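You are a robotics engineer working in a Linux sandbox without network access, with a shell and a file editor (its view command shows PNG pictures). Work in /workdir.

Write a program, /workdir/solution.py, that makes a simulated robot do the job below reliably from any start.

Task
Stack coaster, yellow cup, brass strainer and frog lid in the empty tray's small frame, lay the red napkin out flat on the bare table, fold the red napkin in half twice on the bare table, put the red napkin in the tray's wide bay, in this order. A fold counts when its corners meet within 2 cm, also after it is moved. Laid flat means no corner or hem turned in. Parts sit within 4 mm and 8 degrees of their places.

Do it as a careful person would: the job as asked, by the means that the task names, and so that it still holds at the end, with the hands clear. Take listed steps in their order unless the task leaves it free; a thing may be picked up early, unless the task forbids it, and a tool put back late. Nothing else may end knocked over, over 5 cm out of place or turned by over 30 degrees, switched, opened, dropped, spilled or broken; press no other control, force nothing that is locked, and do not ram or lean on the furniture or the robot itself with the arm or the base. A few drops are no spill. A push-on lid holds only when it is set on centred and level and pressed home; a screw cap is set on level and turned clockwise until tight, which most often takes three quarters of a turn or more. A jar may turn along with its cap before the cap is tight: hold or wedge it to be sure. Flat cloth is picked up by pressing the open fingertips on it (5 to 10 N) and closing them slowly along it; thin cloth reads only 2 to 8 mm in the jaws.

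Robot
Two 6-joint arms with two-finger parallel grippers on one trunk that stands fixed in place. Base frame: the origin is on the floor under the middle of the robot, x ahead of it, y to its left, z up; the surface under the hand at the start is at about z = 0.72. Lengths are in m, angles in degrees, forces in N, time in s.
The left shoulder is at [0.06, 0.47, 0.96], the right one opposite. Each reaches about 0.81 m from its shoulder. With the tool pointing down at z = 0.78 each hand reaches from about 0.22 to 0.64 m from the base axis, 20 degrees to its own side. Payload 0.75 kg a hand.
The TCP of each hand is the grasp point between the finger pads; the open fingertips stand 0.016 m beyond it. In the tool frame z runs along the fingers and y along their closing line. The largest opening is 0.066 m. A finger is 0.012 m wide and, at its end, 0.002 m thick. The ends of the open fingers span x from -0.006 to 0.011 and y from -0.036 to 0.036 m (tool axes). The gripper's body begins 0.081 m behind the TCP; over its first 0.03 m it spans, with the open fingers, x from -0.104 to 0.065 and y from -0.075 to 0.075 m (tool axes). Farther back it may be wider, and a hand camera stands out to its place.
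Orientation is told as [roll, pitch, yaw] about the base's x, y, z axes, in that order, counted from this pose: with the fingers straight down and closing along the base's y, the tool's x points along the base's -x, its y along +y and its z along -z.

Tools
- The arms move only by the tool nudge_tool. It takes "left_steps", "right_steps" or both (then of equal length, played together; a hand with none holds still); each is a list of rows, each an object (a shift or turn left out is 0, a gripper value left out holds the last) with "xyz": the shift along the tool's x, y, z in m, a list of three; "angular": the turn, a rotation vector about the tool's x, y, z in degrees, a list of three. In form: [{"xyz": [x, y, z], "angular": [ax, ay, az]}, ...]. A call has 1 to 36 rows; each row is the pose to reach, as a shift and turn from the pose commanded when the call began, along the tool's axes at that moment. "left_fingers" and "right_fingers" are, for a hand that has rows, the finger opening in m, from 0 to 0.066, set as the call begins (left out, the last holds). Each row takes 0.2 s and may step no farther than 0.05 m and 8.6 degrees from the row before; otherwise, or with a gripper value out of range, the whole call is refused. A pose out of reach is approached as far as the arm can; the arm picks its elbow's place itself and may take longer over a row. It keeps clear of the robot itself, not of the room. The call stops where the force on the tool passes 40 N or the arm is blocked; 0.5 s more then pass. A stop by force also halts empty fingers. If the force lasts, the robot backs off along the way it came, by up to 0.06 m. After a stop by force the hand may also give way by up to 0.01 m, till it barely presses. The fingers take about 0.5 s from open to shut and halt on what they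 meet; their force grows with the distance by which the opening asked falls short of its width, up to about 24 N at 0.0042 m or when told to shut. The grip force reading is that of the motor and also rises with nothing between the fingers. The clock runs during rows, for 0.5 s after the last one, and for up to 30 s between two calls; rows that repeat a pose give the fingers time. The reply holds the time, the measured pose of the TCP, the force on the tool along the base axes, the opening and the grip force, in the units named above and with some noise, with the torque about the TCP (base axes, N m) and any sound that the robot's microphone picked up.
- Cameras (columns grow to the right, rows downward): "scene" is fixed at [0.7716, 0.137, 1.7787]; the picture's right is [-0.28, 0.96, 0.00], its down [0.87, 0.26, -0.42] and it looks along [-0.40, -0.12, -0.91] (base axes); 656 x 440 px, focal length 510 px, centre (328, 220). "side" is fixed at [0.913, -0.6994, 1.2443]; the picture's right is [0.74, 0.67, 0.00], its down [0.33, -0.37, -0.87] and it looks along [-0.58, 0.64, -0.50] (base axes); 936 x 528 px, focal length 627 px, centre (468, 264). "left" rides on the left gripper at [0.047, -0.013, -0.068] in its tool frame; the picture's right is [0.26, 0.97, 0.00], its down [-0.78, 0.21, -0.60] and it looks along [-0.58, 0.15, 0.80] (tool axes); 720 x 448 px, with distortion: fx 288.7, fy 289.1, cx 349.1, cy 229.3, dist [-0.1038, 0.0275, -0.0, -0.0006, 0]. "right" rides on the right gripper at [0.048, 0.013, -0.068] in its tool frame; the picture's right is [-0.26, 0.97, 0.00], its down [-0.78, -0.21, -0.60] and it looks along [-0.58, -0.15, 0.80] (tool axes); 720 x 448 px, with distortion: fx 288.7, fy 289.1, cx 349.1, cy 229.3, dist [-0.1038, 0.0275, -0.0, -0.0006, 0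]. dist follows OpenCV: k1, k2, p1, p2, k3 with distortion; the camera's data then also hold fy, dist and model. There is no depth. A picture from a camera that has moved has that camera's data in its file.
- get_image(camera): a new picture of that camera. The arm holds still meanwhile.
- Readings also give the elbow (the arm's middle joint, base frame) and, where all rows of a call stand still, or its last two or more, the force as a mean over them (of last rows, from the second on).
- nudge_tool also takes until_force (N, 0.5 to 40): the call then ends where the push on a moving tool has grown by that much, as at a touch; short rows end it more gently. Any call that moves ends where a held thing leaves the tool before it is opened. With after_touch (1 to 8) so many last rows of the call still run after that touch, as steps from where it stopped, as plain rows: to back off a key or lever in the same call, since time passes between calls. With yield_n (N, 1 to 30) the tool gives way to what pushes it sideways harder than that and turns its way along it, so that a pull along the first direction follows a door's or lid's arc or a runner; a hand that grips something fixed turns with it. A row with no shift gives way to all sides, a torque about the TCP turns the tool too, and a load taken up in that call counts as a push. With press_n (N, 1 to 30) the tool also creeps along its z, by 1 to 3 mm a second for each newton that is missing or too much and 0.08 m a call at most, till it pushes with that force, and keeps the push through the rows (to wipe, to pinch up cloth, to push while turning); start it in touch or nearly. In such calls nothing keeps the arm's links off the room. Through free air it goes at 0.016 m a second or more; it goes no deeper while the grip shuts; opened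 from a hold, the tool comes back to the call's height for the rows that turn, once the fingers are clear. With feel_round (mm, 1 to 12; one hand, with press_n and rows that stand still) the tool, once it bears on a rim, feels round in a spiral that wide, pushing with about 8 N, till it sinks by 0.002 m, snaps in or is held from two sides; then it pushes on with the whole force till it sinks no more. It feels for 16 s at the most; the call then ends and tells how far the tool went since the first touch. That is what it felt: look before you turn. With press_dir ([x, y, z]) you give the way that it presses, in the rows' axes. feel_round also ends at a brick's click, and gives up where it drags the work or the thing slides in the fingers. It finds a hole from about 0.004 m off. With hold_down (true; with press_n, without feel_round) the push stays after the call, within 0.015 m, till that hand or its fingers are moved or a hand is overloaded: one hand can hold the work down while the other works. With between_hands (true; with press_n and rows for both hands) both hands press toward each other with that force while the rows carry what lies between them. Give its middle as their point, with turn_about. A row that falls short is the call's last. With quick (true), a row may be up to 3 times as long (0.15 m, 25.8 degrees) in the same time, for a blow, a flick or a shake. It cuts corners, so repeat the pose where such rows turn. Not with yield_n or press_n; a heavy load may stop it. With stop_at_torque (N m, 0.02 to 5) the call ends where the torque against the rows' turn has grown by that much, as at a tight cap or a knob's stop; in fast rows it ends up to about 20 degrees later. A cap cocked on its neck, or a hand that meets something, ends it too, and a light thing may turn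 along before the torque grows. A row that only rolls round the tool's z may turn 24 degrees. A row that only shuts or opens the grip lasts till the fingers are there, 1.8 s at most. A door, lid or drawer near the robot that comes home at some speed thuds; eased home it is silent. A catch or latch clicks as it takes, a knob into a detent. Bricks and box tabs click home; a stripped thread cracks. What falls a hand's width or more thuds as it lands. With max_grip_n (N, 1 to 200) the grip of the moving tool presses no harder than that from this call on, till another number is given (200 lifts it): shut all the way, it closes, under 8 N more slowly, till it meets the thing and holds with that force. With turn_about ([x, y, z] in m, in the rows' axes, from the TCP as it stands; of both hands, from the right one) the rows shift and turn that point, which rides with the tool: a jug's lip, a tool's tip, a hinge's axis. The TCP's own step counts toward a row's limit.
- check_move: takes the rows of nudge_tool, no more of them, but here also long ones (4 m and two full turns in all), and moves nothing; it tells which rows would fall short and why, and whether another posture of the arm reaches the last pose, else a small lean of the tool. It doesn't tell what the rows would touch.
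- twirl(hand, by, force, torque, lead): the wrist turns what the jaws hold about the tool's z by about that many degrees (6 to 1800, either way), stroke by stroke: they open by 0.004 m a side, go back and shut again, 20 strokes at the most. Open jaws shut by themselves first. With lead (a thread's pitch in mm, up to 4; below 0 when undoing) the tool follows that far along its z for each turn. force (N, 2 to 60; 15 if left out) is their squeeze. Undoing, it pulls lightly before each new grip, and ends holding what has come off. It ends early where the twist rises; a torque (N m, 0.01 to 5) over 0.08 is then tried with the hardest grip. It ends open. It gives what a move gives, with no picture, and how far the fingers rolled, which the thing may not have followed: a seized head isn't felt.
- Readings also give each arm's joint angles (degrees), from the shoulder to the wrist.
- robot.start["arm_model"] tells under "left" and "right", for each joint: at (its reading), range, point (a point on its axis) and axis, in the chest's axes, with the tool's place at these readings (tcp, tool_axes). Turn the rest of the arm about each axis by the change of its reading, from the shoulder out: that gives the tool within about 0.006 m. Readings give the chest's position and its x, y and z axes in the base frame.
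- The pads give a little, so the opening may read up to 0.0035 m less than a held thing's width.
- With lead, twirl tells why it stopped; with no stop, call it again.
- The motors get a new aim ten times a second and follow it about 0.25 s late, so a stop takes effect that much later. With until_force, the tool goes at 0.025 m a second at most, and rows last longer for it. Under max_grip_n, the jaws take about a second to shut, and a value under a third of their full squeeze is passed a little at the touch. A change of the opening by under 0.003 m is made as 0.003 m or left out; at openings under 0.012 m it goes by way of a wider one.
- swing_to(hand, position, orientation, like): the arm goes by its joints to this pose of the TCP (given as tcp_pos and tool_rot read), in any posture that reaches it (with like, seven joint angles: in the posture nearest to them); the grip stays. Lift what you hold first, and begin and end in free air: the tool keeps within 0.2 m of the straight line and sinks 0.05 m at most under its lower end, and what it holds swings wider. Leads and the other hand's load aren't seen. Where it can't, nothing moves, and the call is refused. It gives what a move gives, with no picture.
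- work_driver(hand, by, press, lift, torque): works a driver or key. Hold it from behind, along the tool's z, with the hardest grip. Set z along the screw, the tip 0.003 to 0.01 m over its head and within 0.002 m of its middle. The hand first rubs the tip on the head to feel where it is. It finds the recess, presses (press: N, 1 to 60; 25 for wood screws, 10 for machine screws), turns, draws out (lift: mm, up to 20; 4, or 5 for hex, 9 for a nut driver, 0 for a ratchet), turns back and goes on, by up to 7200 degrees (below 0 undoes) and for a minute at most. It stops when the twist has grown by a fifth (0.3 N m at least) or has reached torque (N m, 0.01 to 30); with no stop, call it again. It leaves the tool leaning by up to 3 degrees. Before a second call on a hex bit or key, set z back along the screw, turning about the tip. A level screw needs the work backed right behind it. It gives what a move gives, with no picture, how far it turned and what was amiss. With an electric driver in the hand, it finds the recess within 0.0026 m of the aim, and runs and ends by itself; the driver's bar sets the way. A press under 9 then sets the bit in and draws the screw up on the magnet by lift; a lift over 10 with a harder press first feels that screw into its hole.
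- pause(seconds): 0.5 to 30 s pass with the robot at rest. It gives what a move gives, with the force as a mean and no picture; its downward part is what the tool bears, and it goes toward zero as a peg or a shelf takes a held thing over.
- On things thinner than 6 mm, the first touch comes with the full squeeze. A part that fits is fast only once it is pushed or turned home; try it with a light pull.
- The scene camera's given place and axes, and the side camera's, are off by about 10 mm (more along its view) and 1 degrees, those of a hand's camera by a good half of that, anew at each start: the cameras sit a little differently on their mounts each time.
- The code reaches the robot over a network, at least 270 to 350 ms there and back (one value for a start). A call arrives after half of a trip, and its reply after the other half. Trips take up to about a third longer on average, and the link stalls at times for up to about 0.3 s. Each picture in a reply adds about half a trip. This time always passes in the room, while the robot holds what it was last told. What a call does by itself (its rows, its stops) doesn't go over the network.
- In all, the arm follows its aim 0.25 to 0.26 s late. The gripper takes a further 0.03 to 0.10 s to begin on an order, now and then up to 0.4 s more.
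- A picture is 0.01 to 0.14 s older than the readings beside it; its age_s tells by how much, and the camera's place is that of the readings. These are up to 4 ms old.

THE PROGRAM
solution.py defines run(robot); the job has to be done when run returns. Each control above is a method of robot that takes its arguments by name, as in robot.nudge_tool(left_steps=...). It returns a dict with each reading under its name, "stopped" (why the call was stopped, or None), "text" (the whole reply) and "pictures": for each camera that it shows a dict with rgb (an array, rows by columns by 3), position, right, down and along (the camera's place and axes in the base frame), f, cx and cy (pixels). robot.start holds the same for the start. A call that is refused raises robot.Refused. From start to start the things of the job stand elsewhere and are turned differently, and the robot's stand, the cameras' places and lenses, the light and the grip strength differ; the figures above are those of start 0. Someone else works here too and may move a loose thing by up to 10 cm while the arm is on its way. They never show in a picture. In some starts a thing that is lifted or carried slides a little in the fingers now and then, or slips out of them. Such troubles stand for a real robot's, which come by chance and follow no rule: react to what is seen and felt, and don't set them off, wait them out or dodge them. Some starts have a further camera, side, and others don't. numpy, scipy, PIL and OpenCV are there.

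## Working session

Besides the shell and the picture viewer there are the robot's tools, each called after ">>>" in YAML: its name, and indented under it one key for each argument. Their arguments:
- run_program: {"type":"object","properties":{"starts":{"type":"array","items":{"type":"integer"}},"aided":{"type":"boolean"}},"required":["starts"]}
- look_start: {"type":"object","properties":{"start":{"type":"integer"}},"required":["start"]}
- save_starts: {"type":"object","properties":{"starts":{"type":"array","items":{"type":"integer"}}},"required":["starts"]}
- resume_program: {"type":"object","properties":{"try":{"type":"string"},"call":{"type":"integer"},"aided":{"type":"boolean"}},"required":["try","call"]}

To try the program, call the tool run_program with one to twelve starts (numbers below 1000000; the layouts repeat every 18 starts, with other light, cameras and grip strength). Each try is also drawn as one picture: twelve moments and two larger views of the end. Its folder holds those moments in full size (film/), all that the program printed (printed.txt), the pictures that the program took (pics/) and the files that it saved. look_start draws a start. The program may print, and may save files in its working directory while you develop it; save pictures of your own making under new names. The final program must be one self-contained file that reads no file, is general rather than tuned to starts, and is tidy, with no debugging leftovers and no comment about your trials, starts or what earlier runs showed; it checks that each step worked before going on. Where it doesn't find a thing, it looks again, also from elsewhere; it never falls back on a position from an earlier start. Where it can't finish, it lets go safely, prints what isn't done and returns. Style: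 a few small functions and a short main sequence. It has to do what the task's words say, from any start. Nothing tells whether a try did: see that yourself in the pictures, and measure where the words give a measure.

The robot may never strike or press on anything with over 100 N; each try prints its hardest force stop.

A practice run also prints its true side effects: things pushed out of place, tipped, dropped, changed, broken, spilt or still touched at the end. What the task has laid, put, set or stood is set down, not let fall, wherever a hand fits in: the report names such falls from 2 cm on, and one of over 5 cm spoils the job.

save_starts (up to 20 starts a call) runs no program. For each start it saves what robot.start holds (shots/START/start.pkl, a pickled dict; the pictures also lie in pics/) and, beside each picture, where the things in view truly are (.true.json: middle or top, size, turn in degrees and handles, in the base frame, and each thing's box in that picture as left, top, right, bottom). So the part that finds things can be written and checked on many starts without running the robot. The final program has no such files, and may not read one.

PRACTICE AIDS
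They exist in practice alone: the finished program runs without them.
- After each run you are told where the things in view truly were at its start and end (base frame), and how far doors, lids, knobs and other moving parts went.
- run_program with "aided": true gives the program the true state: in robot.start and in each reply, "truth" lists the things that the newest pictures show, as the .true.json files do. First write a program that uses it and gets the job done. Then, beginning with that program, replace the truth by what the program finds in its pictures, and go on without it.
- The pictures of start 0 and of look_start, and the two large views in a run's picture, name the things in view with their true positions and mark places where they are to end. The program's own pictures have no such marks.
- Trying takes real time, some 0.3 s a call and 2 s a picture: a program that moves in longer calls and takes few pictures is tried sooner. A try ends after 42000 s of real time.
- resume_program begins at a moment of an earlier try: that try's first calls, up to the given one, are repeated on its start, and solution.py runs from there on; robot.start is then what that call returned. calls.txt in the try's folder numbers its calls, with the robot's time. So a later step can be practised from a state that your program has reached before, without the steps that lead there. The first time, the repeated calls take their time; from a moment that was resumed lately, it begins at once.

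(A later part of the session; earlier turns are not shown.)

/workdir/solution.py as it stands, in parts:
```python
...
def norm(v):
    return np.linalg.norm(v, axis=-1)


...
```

>>> run_program:
  starts: [468,469,470,471,472,473,474,475,476,477]

```text
start 468: the program ran to its end; ended at 620 s after 306 calls; force stops 0; side effects: none; picture: runs/256_start468/film.png
truly, at the start (base frame, m): wooden coaster middle [0.597, 0.286, 0.728], turned 164.0 degrees; yellow guest cup middle [0.587, 0.156, 0.745], turned 103.0 degrees; brass strainer middle [0.428, 0.124, 0.736], turned 94.0 degrees; frog lid middle [0.366, 0.035, 0.737], turned -45.0 degrees; red napkin middle [0.399, -0.296, 0.738], its own corners [[0.318, -0.228, 0.749], [0.323, -0.365, 0.748], [0.481, -0.365, 0.725], [0.466, -0.215, 0.73]], 31% lying open; bare table top [0.493, 0.04, 0.72], turned -90.0 degrees; tray's wide bay top [0.385, 0.364, 0.726], turned -90.0 degrees; guest tray middle [0.385, 0.32, 0.728], turned -90.0 degrees; bamboo dish middle [0.401, -0.297, 0.731], turned -86.0 degrees; spare wooden slat middle [0.692, 0.385, 0.886], turned -90.0 degrees; white tea cup middle [0.702, 0.458, 0.872], turned 145.0 degrees
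truly, at the end (base frame, m): wooden coaster middle [0.386, 0.225, 0.734], turned -89.0 degrees; yellow guest cup middle [0.385, 0.226, 0.765], turned 67.0 degrees; brass strainer middle [0.386, 0.226, 0.784], turned 100.0 degrees; frog lid middle [0.386, 0.225, 0.811], turned 2.0 degrees; red napkin middle [0.396, 0.367, 0.73], its own corners [[0.474, 0.426, 0.73], [0.473, 0.419, 0.728], [0.465, 0.42, 0.735], [0.471, 0.43, 0.73]], 27% lying open; bare table top [0.493, 0.04, 0.72], turned -90.0 degrees; tray's wide bay top [0.385, 0.364, 0.726], turned -90.0 degrees; guest tray middle [0.385, 0.32, 0.728], turned -90.0 degrees; bamboo dish middle [0.402, -0.297, 0.731], turned -86.0 degrees
truly, parts that move: tea scale tare button slides from 0 (shut) to 2 (open) mm: -0 at the start, -0 to -0 on the way, -0 at the end

start 469: the program ran to its end; ended at 700 s after 347 calls; force stops 0; side effects: none; picture: runs/256_start469/film.png
truly, at the start (base frame, m): wooden coaster middle [0.575, 0.3, 0.728], turned -81.0 degrees; yellow guest cup middle [0.564, 0.193, 0.745], turned -87.0 degrees; brass strainer middle [0.48, 0.098, 0.736], turned -136.0 degrees; frog lid middle [0.374, 0.106, 0.737], turned -177.0 degrees; red napkin middle [0.407, -0.265, 0.738], its own corners [[0.317, -0.209, 0.749], [0.343, -0.345, 0.748], [0.499, -0.321, 0.725], [0.462, -0.175, 0.73]], 31% lying open; bare table top [0.493, 0.04, 0.72], turned -90.0 degrees; tray's wide bay top [0.385, 0.364, 0.726], turned -90.0 degrees; guest tray middle [0.385, 0.32, 0.728], turned -90.0 degrees; bamboo dish middle [0.41, -0.265, 0.731], turned -77.0 degrees; spare wooden slat middle [0.691, 0.385, 0.886], turned -90.0 degrees; white tea cup middle [0.702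, 0.458, 0.872], turned 145.0 degrees
truly, at the end (base frame, m): wooden coaster middle [0.385, 0.225, 0.734], turned 90.0 degrees; yellow guest cup middle [0.386, 0.226, 0.765], turned -138.0 degrees; brass strainer middle [0.386, 0.227, 0.784], turned -132.0 degrees; frog lid middle [0.385, 0.227, 0.811], turned -134.0 degrees; red napkin middle [0.396, 0.367, 0.73], its own corners [[0.461, 0.444, 0.735], [0.463, 0.437, 0.73], [0.46, 0.42, 0.735], [0.463, 0.431, 0.731]], 27% lying open; bare table top [0.493, 0.04, 0.72], turned -90.0 degrees; tray's wide bay top [0.385, 0.365, 0.726], turned -90.0 degrees; guest tray middle [0.385, 0.321, 0.728], turned -90.0 degrees; bamboo dish middle [0.41, -0.265, 0.731], turned -77.0 degrees
truly, parts that move: tea scale tare button slides from 0 (shut) to 2 (open) mm: -0 at the start, -0 to -0 on the way, -0 at the end

start 470: the program ran to its end; ended at 642 s after 314 calls; force stops 0; side effects: none; picture: runs/256_start470/film.png
truly, at the start (base frame, m): wooden coaster middle [0.743, 0.305, 0.728], turned 52.0 degrees; yellow guest cup middle [0.667, 0.168, 0.745], turned 3.0 degrees; brass strainer middle [0.491, 0.064, 0.736], turned -88.0 degrees; frog lid middle [0.484, 0.175, 0.737], turned -159.0 degrees; red napkin middle [0.527, -0.272, 0.738], its own corners [[0.443, -0.208, 0.749], [0.455, -0.345, 0.748], [0.613, -0.337, 0.725], [0.591, -0.188, 0.73]], 31% lying open; bare table top [0.593, 0.09, 0.72], turned -90.0 degrees; tray's wide bay top [0.485, 0.414, 0.726], turned -90.0 degrees; bamboo dish middle [0.53, -0.273, 0.731], turned -83.0 degrees
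truly, at the end (base frame, m): wooden coaster middle [0.485, 0.277, 0.734], turned 90.0 degrees; yellow guest cup middle [0.484, 0.277, 0.765], turned -33.0 degrees; brass strainer middle [0.483, 0.276, 0.784], turned -69.0 degrees; frog lid middle [0.484, 0.276, 0.811], turned -128.0 degrees; red napkin middle [0.49, 0.431, 0.73], its own corners [[0.57, 0.489, 0.728], [0.57, 0.482, 0.727], [0.566, 0.473, 0.734], [0.57, 0.483, 0.728]], 26% lying open; bare table top [0.593, 0.09, 0.72], turned -90.0 degrees; tray's wide bay top [0.485, 0.416, 0.726], turned -90.0 degrees; guest tray middle [0.485, 0.372, 0.728], turned -90.0 degrees

start 471: the program ran to its end; ended at 660 s after 335 calls; force stops 0; side effects: none; picture: runs/256_start471/film.png
truly, at the start (base frame, m): wooden coaster middle [0.629, 0.334, 0.728], turned -34.0 degrees; yellow guest cup middle [0.627, 0.224, 0.745], turned -83.0 degrees; brass strainer middle [0.566, 0.04, 0.736], turned 46.0 degrees; frog lid middle [0.452, 0.105, 0.737], turned -124.0 degrees; red napkin middle [0.468, -0.21, 0.738], its own corners [[0.384, -0.147, 0.749], [0.396, -0.284, 0.748], [0.555, -0.275, 0.725], [0.531, -0.126, 0.73]], 31% lying open; bare table top [0.543, 0.09, 0.72], turned -90.0 degrees; tray's wide bay top [0.435, 0.414, 0.726], turned -90.0 degrees; bamboo dish middle [0.471, -0.211, 0.731], turned -82.0 degrees
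truly, at the end (base frame, m): wooden coaster middle [0.436, 0.275, 0.734], turned 90.0 degrees; yellow guest cup middle [0.435, 0.273, 0.765], turned -112.0 degrees; brass strainer middle [0.435, 0.274, 0.784], turned 113.0 degrees; frog lid middle [0.435, 0.275, 0.811], turned -83.0 degrees; red napkin middle [0.455, 0.415, 0.73], its own corners [[0.519, 0.488, 0.728], [0.519, 0.481, 0.727], [0.513, 0.487, 0.73], [0.518, 0.488, 0.729]], 25% lying open; bare table top [0.543, 0.09, 0.72], turned -90.0 degrees; tray's wide bay top [0.435, 0.414, 0.726], turned -90.0 degrees; guest tray middle [0.435, 0.37, 0.728], turned -90.0 degrees; bamboo dish middle [0.471, -0.211, 0.731], turned -82.0 degrees
truly, parts that move: tea scale tare button slides from 0 (shut) to 2 (open) mm: -0 at the start, -0 to -0 on the way, -0 at the end

start 472: the program ran to its end; ended at 593 s after 292 calls; force stops 0; side effects: none; picture: runs/256_start472/film.png
truly, at the start (base frame, m): wooden coaster middle [0.579, 0.25, 0.728], turned 118.0 degrees; yellow guest cup middle [0.596, 0.135, 0.745], turned -98.0 degrees; brass strainer middle [0.511, 0.093, 0.736], turned 33.0 degrees; frog lid middle [0.367, -0.012, 0.737], turned 26.0 degrees; red napkin middle [0.424, -0.329, 0.738], its own corners [[0.364, -0.242, 0.749], [0.333, -0.376, 0.748], [0.486, -0.417, 0.725], [0.511, -0.268, 0.73]], 31% lying open; bare table top [0.493, 0.04, 0.72], turned -90.0 degrees; tray's wide bay top [0.385, 0.364, 0.726], turned -90.0 degrees; guest tray middle [0.385, 0.32, 0.728], turned -90.0 degrees; bamboo dish middle [0.427, -0.33, 0.731], turned -101.0 degrees
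truly, at the end (base frame, m): wooden coaster middle [0.384, 0.226, 0.734], turned 90.0 degrees; yellow guest cup middle [0.385, 0.226, 0.765], turned -132.0 degrees; brass strainer middle [0.384, 0.227, 0.784], turned 36.0 degrees; frog lid middle [0.384, 0.226, 0.811], turned 77.0 degrees; red napkin middle [0.398, 0.366, 0.732], its own corners [[0.464, 0.43, 0.728], [0.46, 0.426, 0.727], [0.46, 0.427, 0.734], [0.458, 0.439, 0.732]], 26% lying open; bare table top [0.493, 0.04, 0.72], turned -90.0 degrees; tray's wide bay top [0.385, 0.364, 0.726], turned -90.0 degrees; guest tray middle [0.385, 0.32, 0.728], turned -90.0 degrees; bamboo dish middle [0.427, -0.33, 0.731], turned -101.0 degrees
truly, parts that move: tea scale tare button slides from 0 (shut) to 2 (open) mm: -0 at the start, -0 to -0 on the way, -0 at the end

start 473: the program ran to its end; ended at 653 s after 329 calls; force stops 0; side effects: none; picture: runs/256_start473/film.png
truly, at the start (base frame, m): wooden coaster middle [0.535, 0.364, 0.728], turned 6.0 degrees; yellow guest cup middle [0.655, 0.22, 0.745], turned 102.0 degrees; brass strainer middle [0.438, 0.171, 0.736], turned 28.0 degrees; frog lid middle [0.332, 0.219, 0.737], turned -62.0 degrees; red napkin middle [0.416, -0.261, 0.738], its own corners [[0.35, -0.178, 0.749], [0.328, -0.314, 0.748], [0.483, -0.345, 0.725], [0.498, -0.195, 0.73]], 31% lying open; bare table top [0.493, 0.14, 0.72], turned -90.0 degrees; tray's wide bay top [0.385, 0.464, 0.726], turned -90.0 degrees; guest tray middle [0.385, 0.42, 0.728], turned -90.0 degrees; spare wooden slat middle [0.692, 0.485, 0.886], turned -90.0 degrees; bamboo dish middle [0.419, -0.262, 0.731], turned -97.0 degrees; white-rimmed tasting cup middle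 [0.795, 0.253, 0.754], turned -160.0 degrees; two-frog rock figurine middle [0.781, 0.522, 0.823], turned -90.0 degrees
truly, at the end (base frame, m): wooden coaster middle [0.384, 0.324, 0.734], turned 90.0 degrees; yellow guest cup middle [0.385, 0.324, 0.765], turned 51.0 degrees; brass strainer middle [0.385, 0.323, 0.784], turned 63.0 degrees; frog lid middle [0.384, 0.323, 0.811], turned -3.0 degrees; red napkin middle [0.395, 0.467, 0.731], its own corners [[0.464, 0.527, 0.727], [0.464, 0.521, 0.727], [0.461, 0.533, 0.728], [0.464, 0.539, 0.727]], 27% lying open; bare table top [0.493, 0.14, 0.72], turned -90.0 degrees; tray's wide bay top [0.385, 0.463, 0.726], turned -90.0 degrees; bamboo dish middle [0.419, -0.262, 0.731], turned -97.0 degrees; guest tray middle [0.385, 0.419, 0.728], turned -90.0 degrees
truly, parts that move: tea scale tare button slides from 0 (shut) to 2 (open) mm: -0 at the start, -0 to -0 on the way, -0 at the end

start 474: the program ran to its end; ended at 486 s after 306 calls; force stops 1, the hardest at 47 N; side effects: none; picture: runs/256_start474/film.png
truly, at the start (base frame, m): wooden coaster middle [0.521, 0.301, 0.728], turned -104.0 degrees; yellow guest cup middle [0.517, 0.064, 0.745], turned 151.0 degrees; brass strainer middle [0.365, 0.107, 0.736], turned -150.0 degrees; frog lid middle [0.296, 0.016, 0.737], turned 139.0 degrees; red napkin middle [0.418, -0.284, 0.738], its own corners [[0.331, -0.224, 0.749], [0.35, -0.361, 0.748], [0.507, -0.345, 0.725], [0.477, -0.197, 0.73]], 31% lying open; bare table top [0.443, 0.04, 0.72], turned -90.0 degrees; tray's wide bay top [0.335, 0.364, 0.726], turned -90.0 degrees; guest tray middle [0.335, 0.32, 0.728], turned -90.0 degrees; spare wooden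 slat middle [0.642, 0.385, 0.886], turned -90.0 degrees; bamboo dish middle [0.421, -0.285, 0.731], turned -80.0 degrees; white tea cup middle [0.652, 0.458, 0.872], turned 145.0 degrees; purple-banded tea cup middle [0.615, 0.535, 0.876], turned 171.0 degrees
truly, at the end (base frame, m): wooden coaster middle [0.338, 0.219, 0.734], turned -90.0 degrees; yellow guest cup middle [0.347, 0.209, 0.768], turned -153.0 degrees; brass strainer middle [0.365, 0.107, 0.736], turned -150.0 degrees; frog lid middle [0.296, 0.016, 0.737], turned 139.0 degrees; red napkin middle [0.418, -0.284, 0.738], its own corners [[0.331, -0.224, 0.749], [0.35, -0.361, 0.748], [0.507, -0.345, 0.725], [0.477, -0.197, 0.73]], 31% lying open; bare table top [0.443, 0.04, 0.72], turned -90.0 degrees; tray's wide bay top [0.336, 0.357, 0.726], turned -90.0 degrees; guest tray middle [0.336, 0.313, 0.728], turned -90.0 degrees; bamboo dish middle [0.421, -0.285, 0.731], turned -80.0 degrees
truly, parts that move: tea scale tare button slides from 0 (shut) to 2 (open) mm: -0 at the start, -0 to -0 on the way, -0 at the end
Not done: stack the cup; stack the strainer; stack the lid; lay out and fold the napkin; put the napkin in the tray. Reason: the cup does not sit in its place.

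start 475: the program ran to its end; ended at 736 s after 368 calls; force stops 0; side effects: none; picture: runs/256_start475/film.png
truly, at the start (base frame, m): wooden coaster middle [0.594, 0.277, 0.728], turned -64.0 degrees; yellow guest cup middle [0.617, 0.148, 0.745], turned 167.0 degrees; brass strainer middle [0.501, 0.061, 0.736], turned 85.0 degrees; frog lid middle [0.324, 0.02, 0.737], turned 76.0 degrees; red napkin middle [0.499, -0.266, 0.738], its own corners [[0.482, -0.162, 0.749], [0.396, -0.269, 0.748], [0.516, -0.373, 0.725], [0.603, -0.25, 0.73]], 31% lying open; bare table top [0.493, 0.04, 0.72], turned -90.0 degrees; tray's wide bay top [0.385, 0.364, 0.726], turned -90.0 degrees; bamboo dish middle [0.5, -0.269, 0.731], turned -127.0 degrees; purple-banded tea cup middle [0.665, 0.535, 0.876], turned 171.0 degrees; wood-grain tea cup middle [0.711, 0.613, 0.87], turned 170.0 degrees; loop-handled frog bowl middle [0.711, 0.683, 0.835], turned -167.0 degrees; box lid middle [0.62, -0.53, 0.806], turned -85.0 degrees; gift box middle [0.62, -0.53, 0.768], turned -85.0 degrees
truly, at the end (base frame, m): wooden coaster middle [0.384, 0.228, 0.734], turned 90.0 degrees; yellow guest cup middle [0.385, 0.227, 0.765], turned 116.0 degrees; brass strainer middle [0.384, 0.226, 0.784], turned 91.0 degrees; frog lid middle [0.383, 0.227, 0.811], turned 119.0 degrees; red napkin middle [0.397, 0.364, 0.731], its own corners [[0.465, 0.435, 0.731], [0.467, 0.429, 0.728], [0.462, 0.423, 0.738], [0.461, 0.433, 0.733]], 26% lying open; bare table top [0.493, 0.04, 0.72], turned -90.0 degrees; tray's wide bay top [0.385, 0.364, 0.726], turned -90.0 degrees; guest tray middle [0.385, 0.32, 0.728], turned -90.0 degrees; bamboo dish middle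 [0.5, -0.269, 0.731], turned -127.0 degrees
truly, parts that move: tea scale tare button slides from 0 (shut) to 2 (open) mm: -0 at the start, -0 to -0 on the way, -0 at the end

start 476: the program ran to its end; ended at 76 s after 33 calls; force stops 0; side effects: none; picture: runs/256_start476/film.png
truly, at the start (base frame, m): wooden coaster middle [0.657, 0.248, 0.728], turned 128.0 degrees; yellow guest cup middle [0.572, 0.064, 0.745], turned -68.0 degrees; brass strainer middle [0.431, 0.086, 0.736], turned 15.0 degrees; frog lid middle [0.372, -0.037, 0.737], turned 28.0 degrees; red napkin middle [0.461, -0.353, 0.738], its own corners [[0.388, -0.277, 0.749], [0.378, -0.414, 0.748], [0.536, -0.43, 0.725], [0.537, -0.28, 0.73]], 31% lying open; bare table top [0.493, 0.04, 0.72], turned -90.0 degrees; tray's wide bay top [0.385, 0.364, 0.726], turned -90.0 degrees; guest tray middle [0.385, 0.32, 0.728], turned -90.0 degrees; bamboo dish middle [0.464, -0.354, 0.731], turned -92.0 degrees; spare wooden slat middle [0.691, 0.385, 0.886], turned -90.0 degrees
truly, at the end (base frame, m): wooden coaster middle [0.704, 0.306, 0.728], turned 129.0 degrees; yellow guest cup middle [0.572, 0.064, 0.745], turned -68.0 degrees; brass strainer middle [0.431, 0.086, 0.736], turned 15.0 degrees; frog lid middle [0.372, -0.037, 0.737], turned 28.0 degrees; red napkin middle [0.461, -0.353, 0.738], its own corners [[0.388, -0.277, 0.749], [0.378, -0.414, 0.748], [0.536, -0.43, 0.725], [0.537, -0.28, 0.73]], 31% lying open; bare table top [0.493, 0.04, 0.72], turned -90.0 degrees; tray's wide bay top [0.385, 0.364, 0.726], turned -90.0 degrees; guest tray middle [0.385, 0.32, 0.728], turned -90.0 degrees; bamboo dish middle [0.464, -0.354, 0.731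], turned -92.0 degrees
Not done: stack the coaster; stack the cup; stack the strainer; stack the lid; lay out and fold the napkin; put the napkin in the tray. Reason: cannot reach the coaster.

start 477: the program ran to its end; ended at 1001 s after 498 calls; force stops 0; side effects: none; picture: runs/256_start477/film.png
truly, at the start (base frame, m): wooden coaster middle [0.688, 0.188, 0.728], turned -2.0 degrees; yellow guest cup middle [0.61, -0.067, 0.745], turned -25.0 degrees; brass strainer middle [0.486, -0.085, 0.736], turned -78.0 degrees; frog lid middle [0.357, -0.051, 0.737], turned 148.0 degrees; red napkin middle [0.455, -0.385, 0.738], its own corners [[0.392, -0.301, 0.749], [0.366, -0.436, 0.748], [0.521, -0.471, 0.725], [0.539, -0.322, 0.73]], 32% lying open; bare table top [0.493, -0.06, 0.72], turned -90.0 degrees; tray's wide bay top [0.385, 0.264, 0.726], turned -90.0 degrees; bamboo dish middle [0.458, -0.387, 0.731], turned -98.0 degrees; guest tray middle [0.385, 0.22, 0.728], turned -90.0 degrees; box lid middle [0.62, -0.63, 0.806], turned -85.0 degrees; gift box middle [0.62, -0.63, 0.768], turned -85.0 degrees; spare wooden slat middle [0.691, 0.285, 0.886], turned -90.0 degrees; tea serving jug middle [0.813, -0.369, 0.764], turned -130.0 degrees; white-rimmed tasting cup middle [0.795, 0.053, 0.754], turned -160.0 degrees; white tea cup middle [0.702, 0.358, 0.872], turned 145.0 degrees
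truly, at the end (base frame, m): wooden coaster middle [0.383, 0.124, 0.734], turned 90.0 degrees; yellow guest cup middle [0.383, 0.125, 0.765], turned 5.0 degrees; brass strainer middle [0.382, 0.124, 0.784], turned -29.0 degrees; frog lid middle [0.383, 0.124, 0.811], turned 163.0 degrees; red napkin middle [0.4, 0.268, 0.732], its own corners [[0.465, 0.349, 0.727], [0.441, 0.322, 0.73], [0.453, 0.235, 0.744], [0.467, 0.251, 0.74]], 23% lying open; bare table top [0.493, -0.06, 0.72], turned -90.0 degrees; tray's wide bay top [0.385, 0.264, 0.726], turned -90.0 degrees; guest tray middle [0.385, 0.22, 0.728], turned -90.0 degrees; bamboo dish middle [0.458, -0.387, 0.731], turned -98.0 degrees
truly, parts that move: tea scale tare button slides from 0 (shut) to 2 (open) mm: -0 at the start, -0 to -0 on the way, -0 at the end
```

```bash
cd /workdir && cmp solution.py runs/256_start468/solution.py && echo same; python3 tmp/us.py 256 '468 469 470 471 472 473 475 477' 150 5 && python3 - <<'E'
import cv2,glob,numpy as np
a=cv2.imread('tmp/v.png'); a=np.hstack(np.split(a,2)); cv2.imwrite('tmp/v.png',a)
rows=[]
for s,sl in ((474,slice(11,26)),(476,slice(-5,None))):
    fs=sorted(glob.glob(f'runs/256_start{s}/pics/*_left.png'))[sl]
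    rows+=[cv2.putText(cv2.resize(cv2.imread(f),(280,174)),f'{s}:'+f[-12:-9],(4,16),0,.55,(255,0,0),2) for f in fs]
cv2.imwrite('tmp/w.png',np.vstack([np.hstack(rows[i:i+5]) for i in range(0,20,5)]))
D={468:[[0.474,0.426,0.73],[0.473,0.419,0.728],[0.465,0.42,0.735],[0.471,0.43,0.73]],469:[[0.461,0.444,0.735],[0.463,0.437,0.73],[0.46,0.42,0.735],[0.463,0.431,0.731]],470:[[0.57,0.489,0.728],[0.57,0.482,0.727],[0.566,0.473,0.734],[0.57,0.483,0.728]],471:[[0.519,0.488,0.728],[0.519,0.481,0.727],[0.513,0.487,0.73],[0.518,0.488,0.729]],472:[[0.464,0.43,0.728],[0.46,0.426,0.727],[0.46,0.427,0.734],[0.458,0.439,0.732]],473:[[0.464,0.527,0.727],[0.464,0.521,0.727],[0.461,0.533,0.728],[0.464,0.539,0.727]],475:[[0.465,0.435,0.731],[0.467,0.429,0.728],[0.462,0.423,0.738],[0.461,0.433,0.733]],477:[[0.465,0.349,0.727],[0.441,0.322,0.73],[0.453,0.235,0.744],[0.467,0.251,0.74]]}
for k,c in D.items():
    c=np.array(c)*1000; d=c[:,None]-c[None]; print(k,'%.1f %.1f'%(np.linalg.norm(d[...,:2],axis=-1).max(),np.linalg.norm(d,axis=-1).max()))
E
```

```text
same
468 11.7 12.7
469 24.0 24.0
470 16.5 17.5
471 8.5 9.0
472 13.2 14.1
473 18.0 18.0
475 12.4 14.2
477 114.6 115.9
```

View /workdir/tmp/v.png

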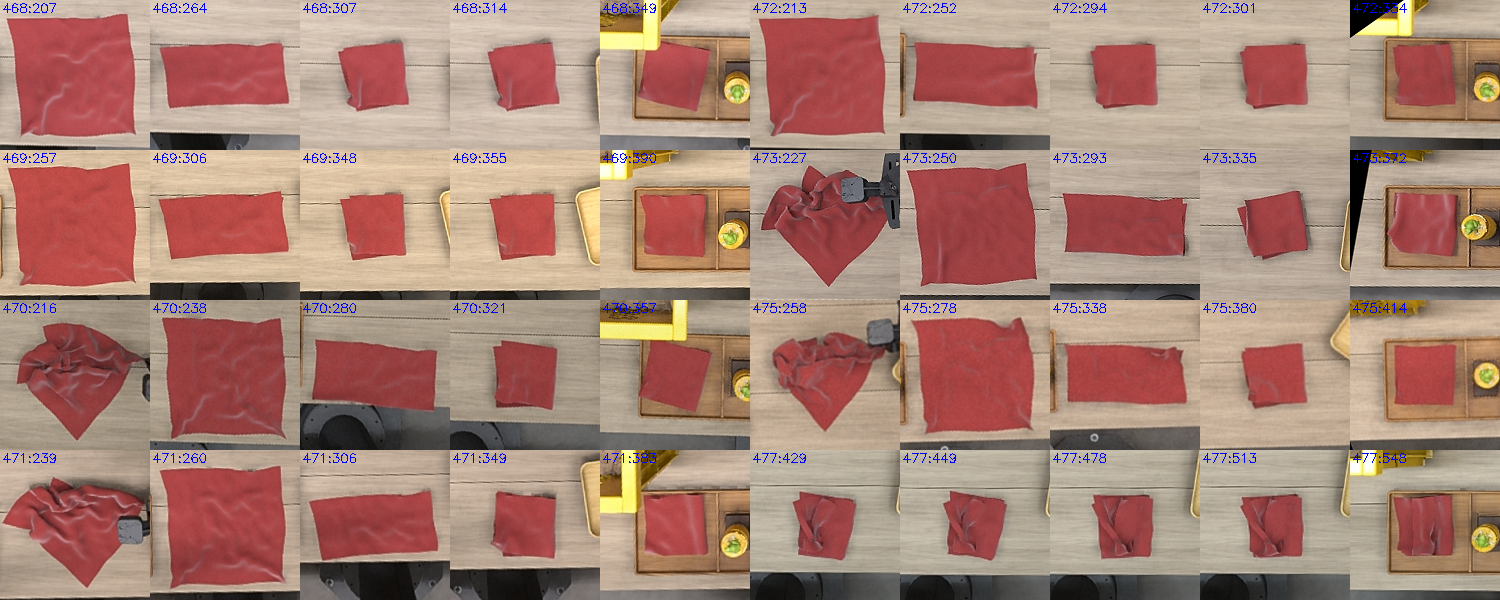

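View /workdir/tmp/w.png

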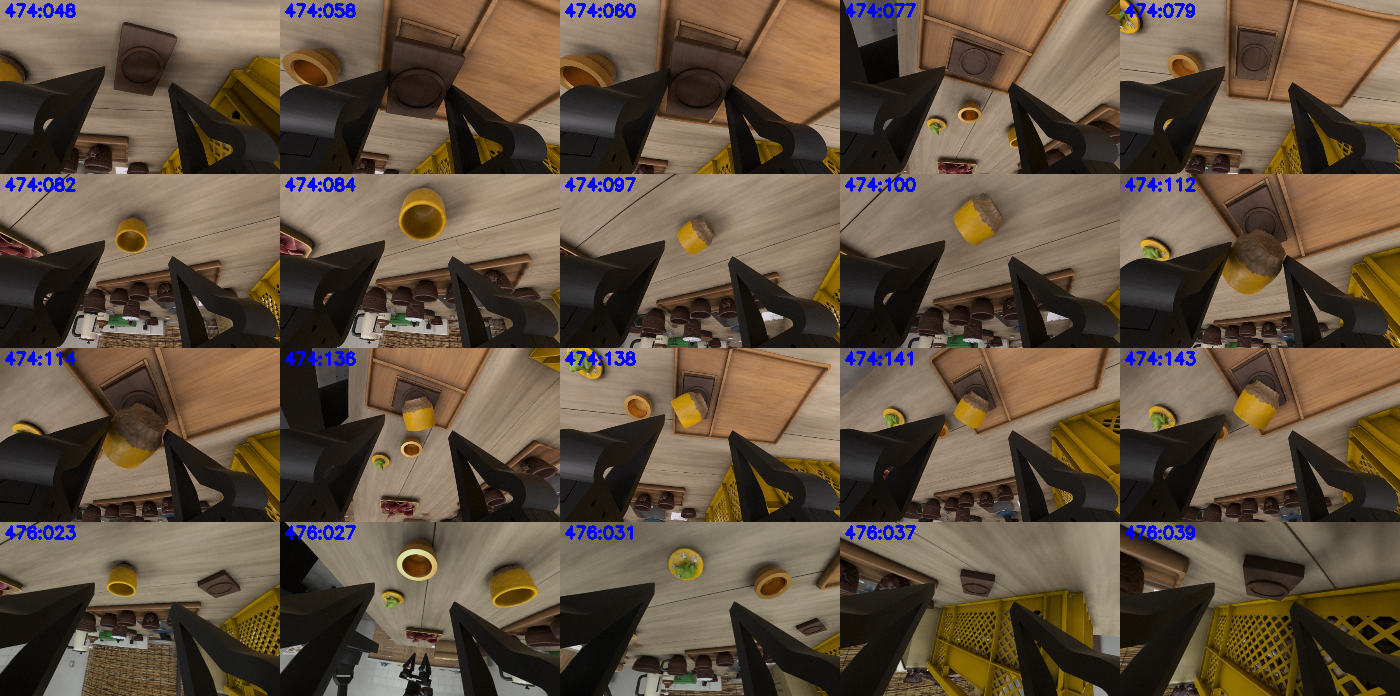

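```bash
cd /workdir && cmp solution.py bak/final_256.py && echo identical && python3 -m py_compile solution.py && echo compiles && wc -l solution.py && grep -nE "open\(|imwrite|pickle|np\.load|np\.save|truth" solution.py | head
```

```text
identical
compiles
1953 solution.py
1393:def lies_open(room, outline):
1492:        is_open, ear = lies_open(rig.room, outline), dog_ear(outline)
```

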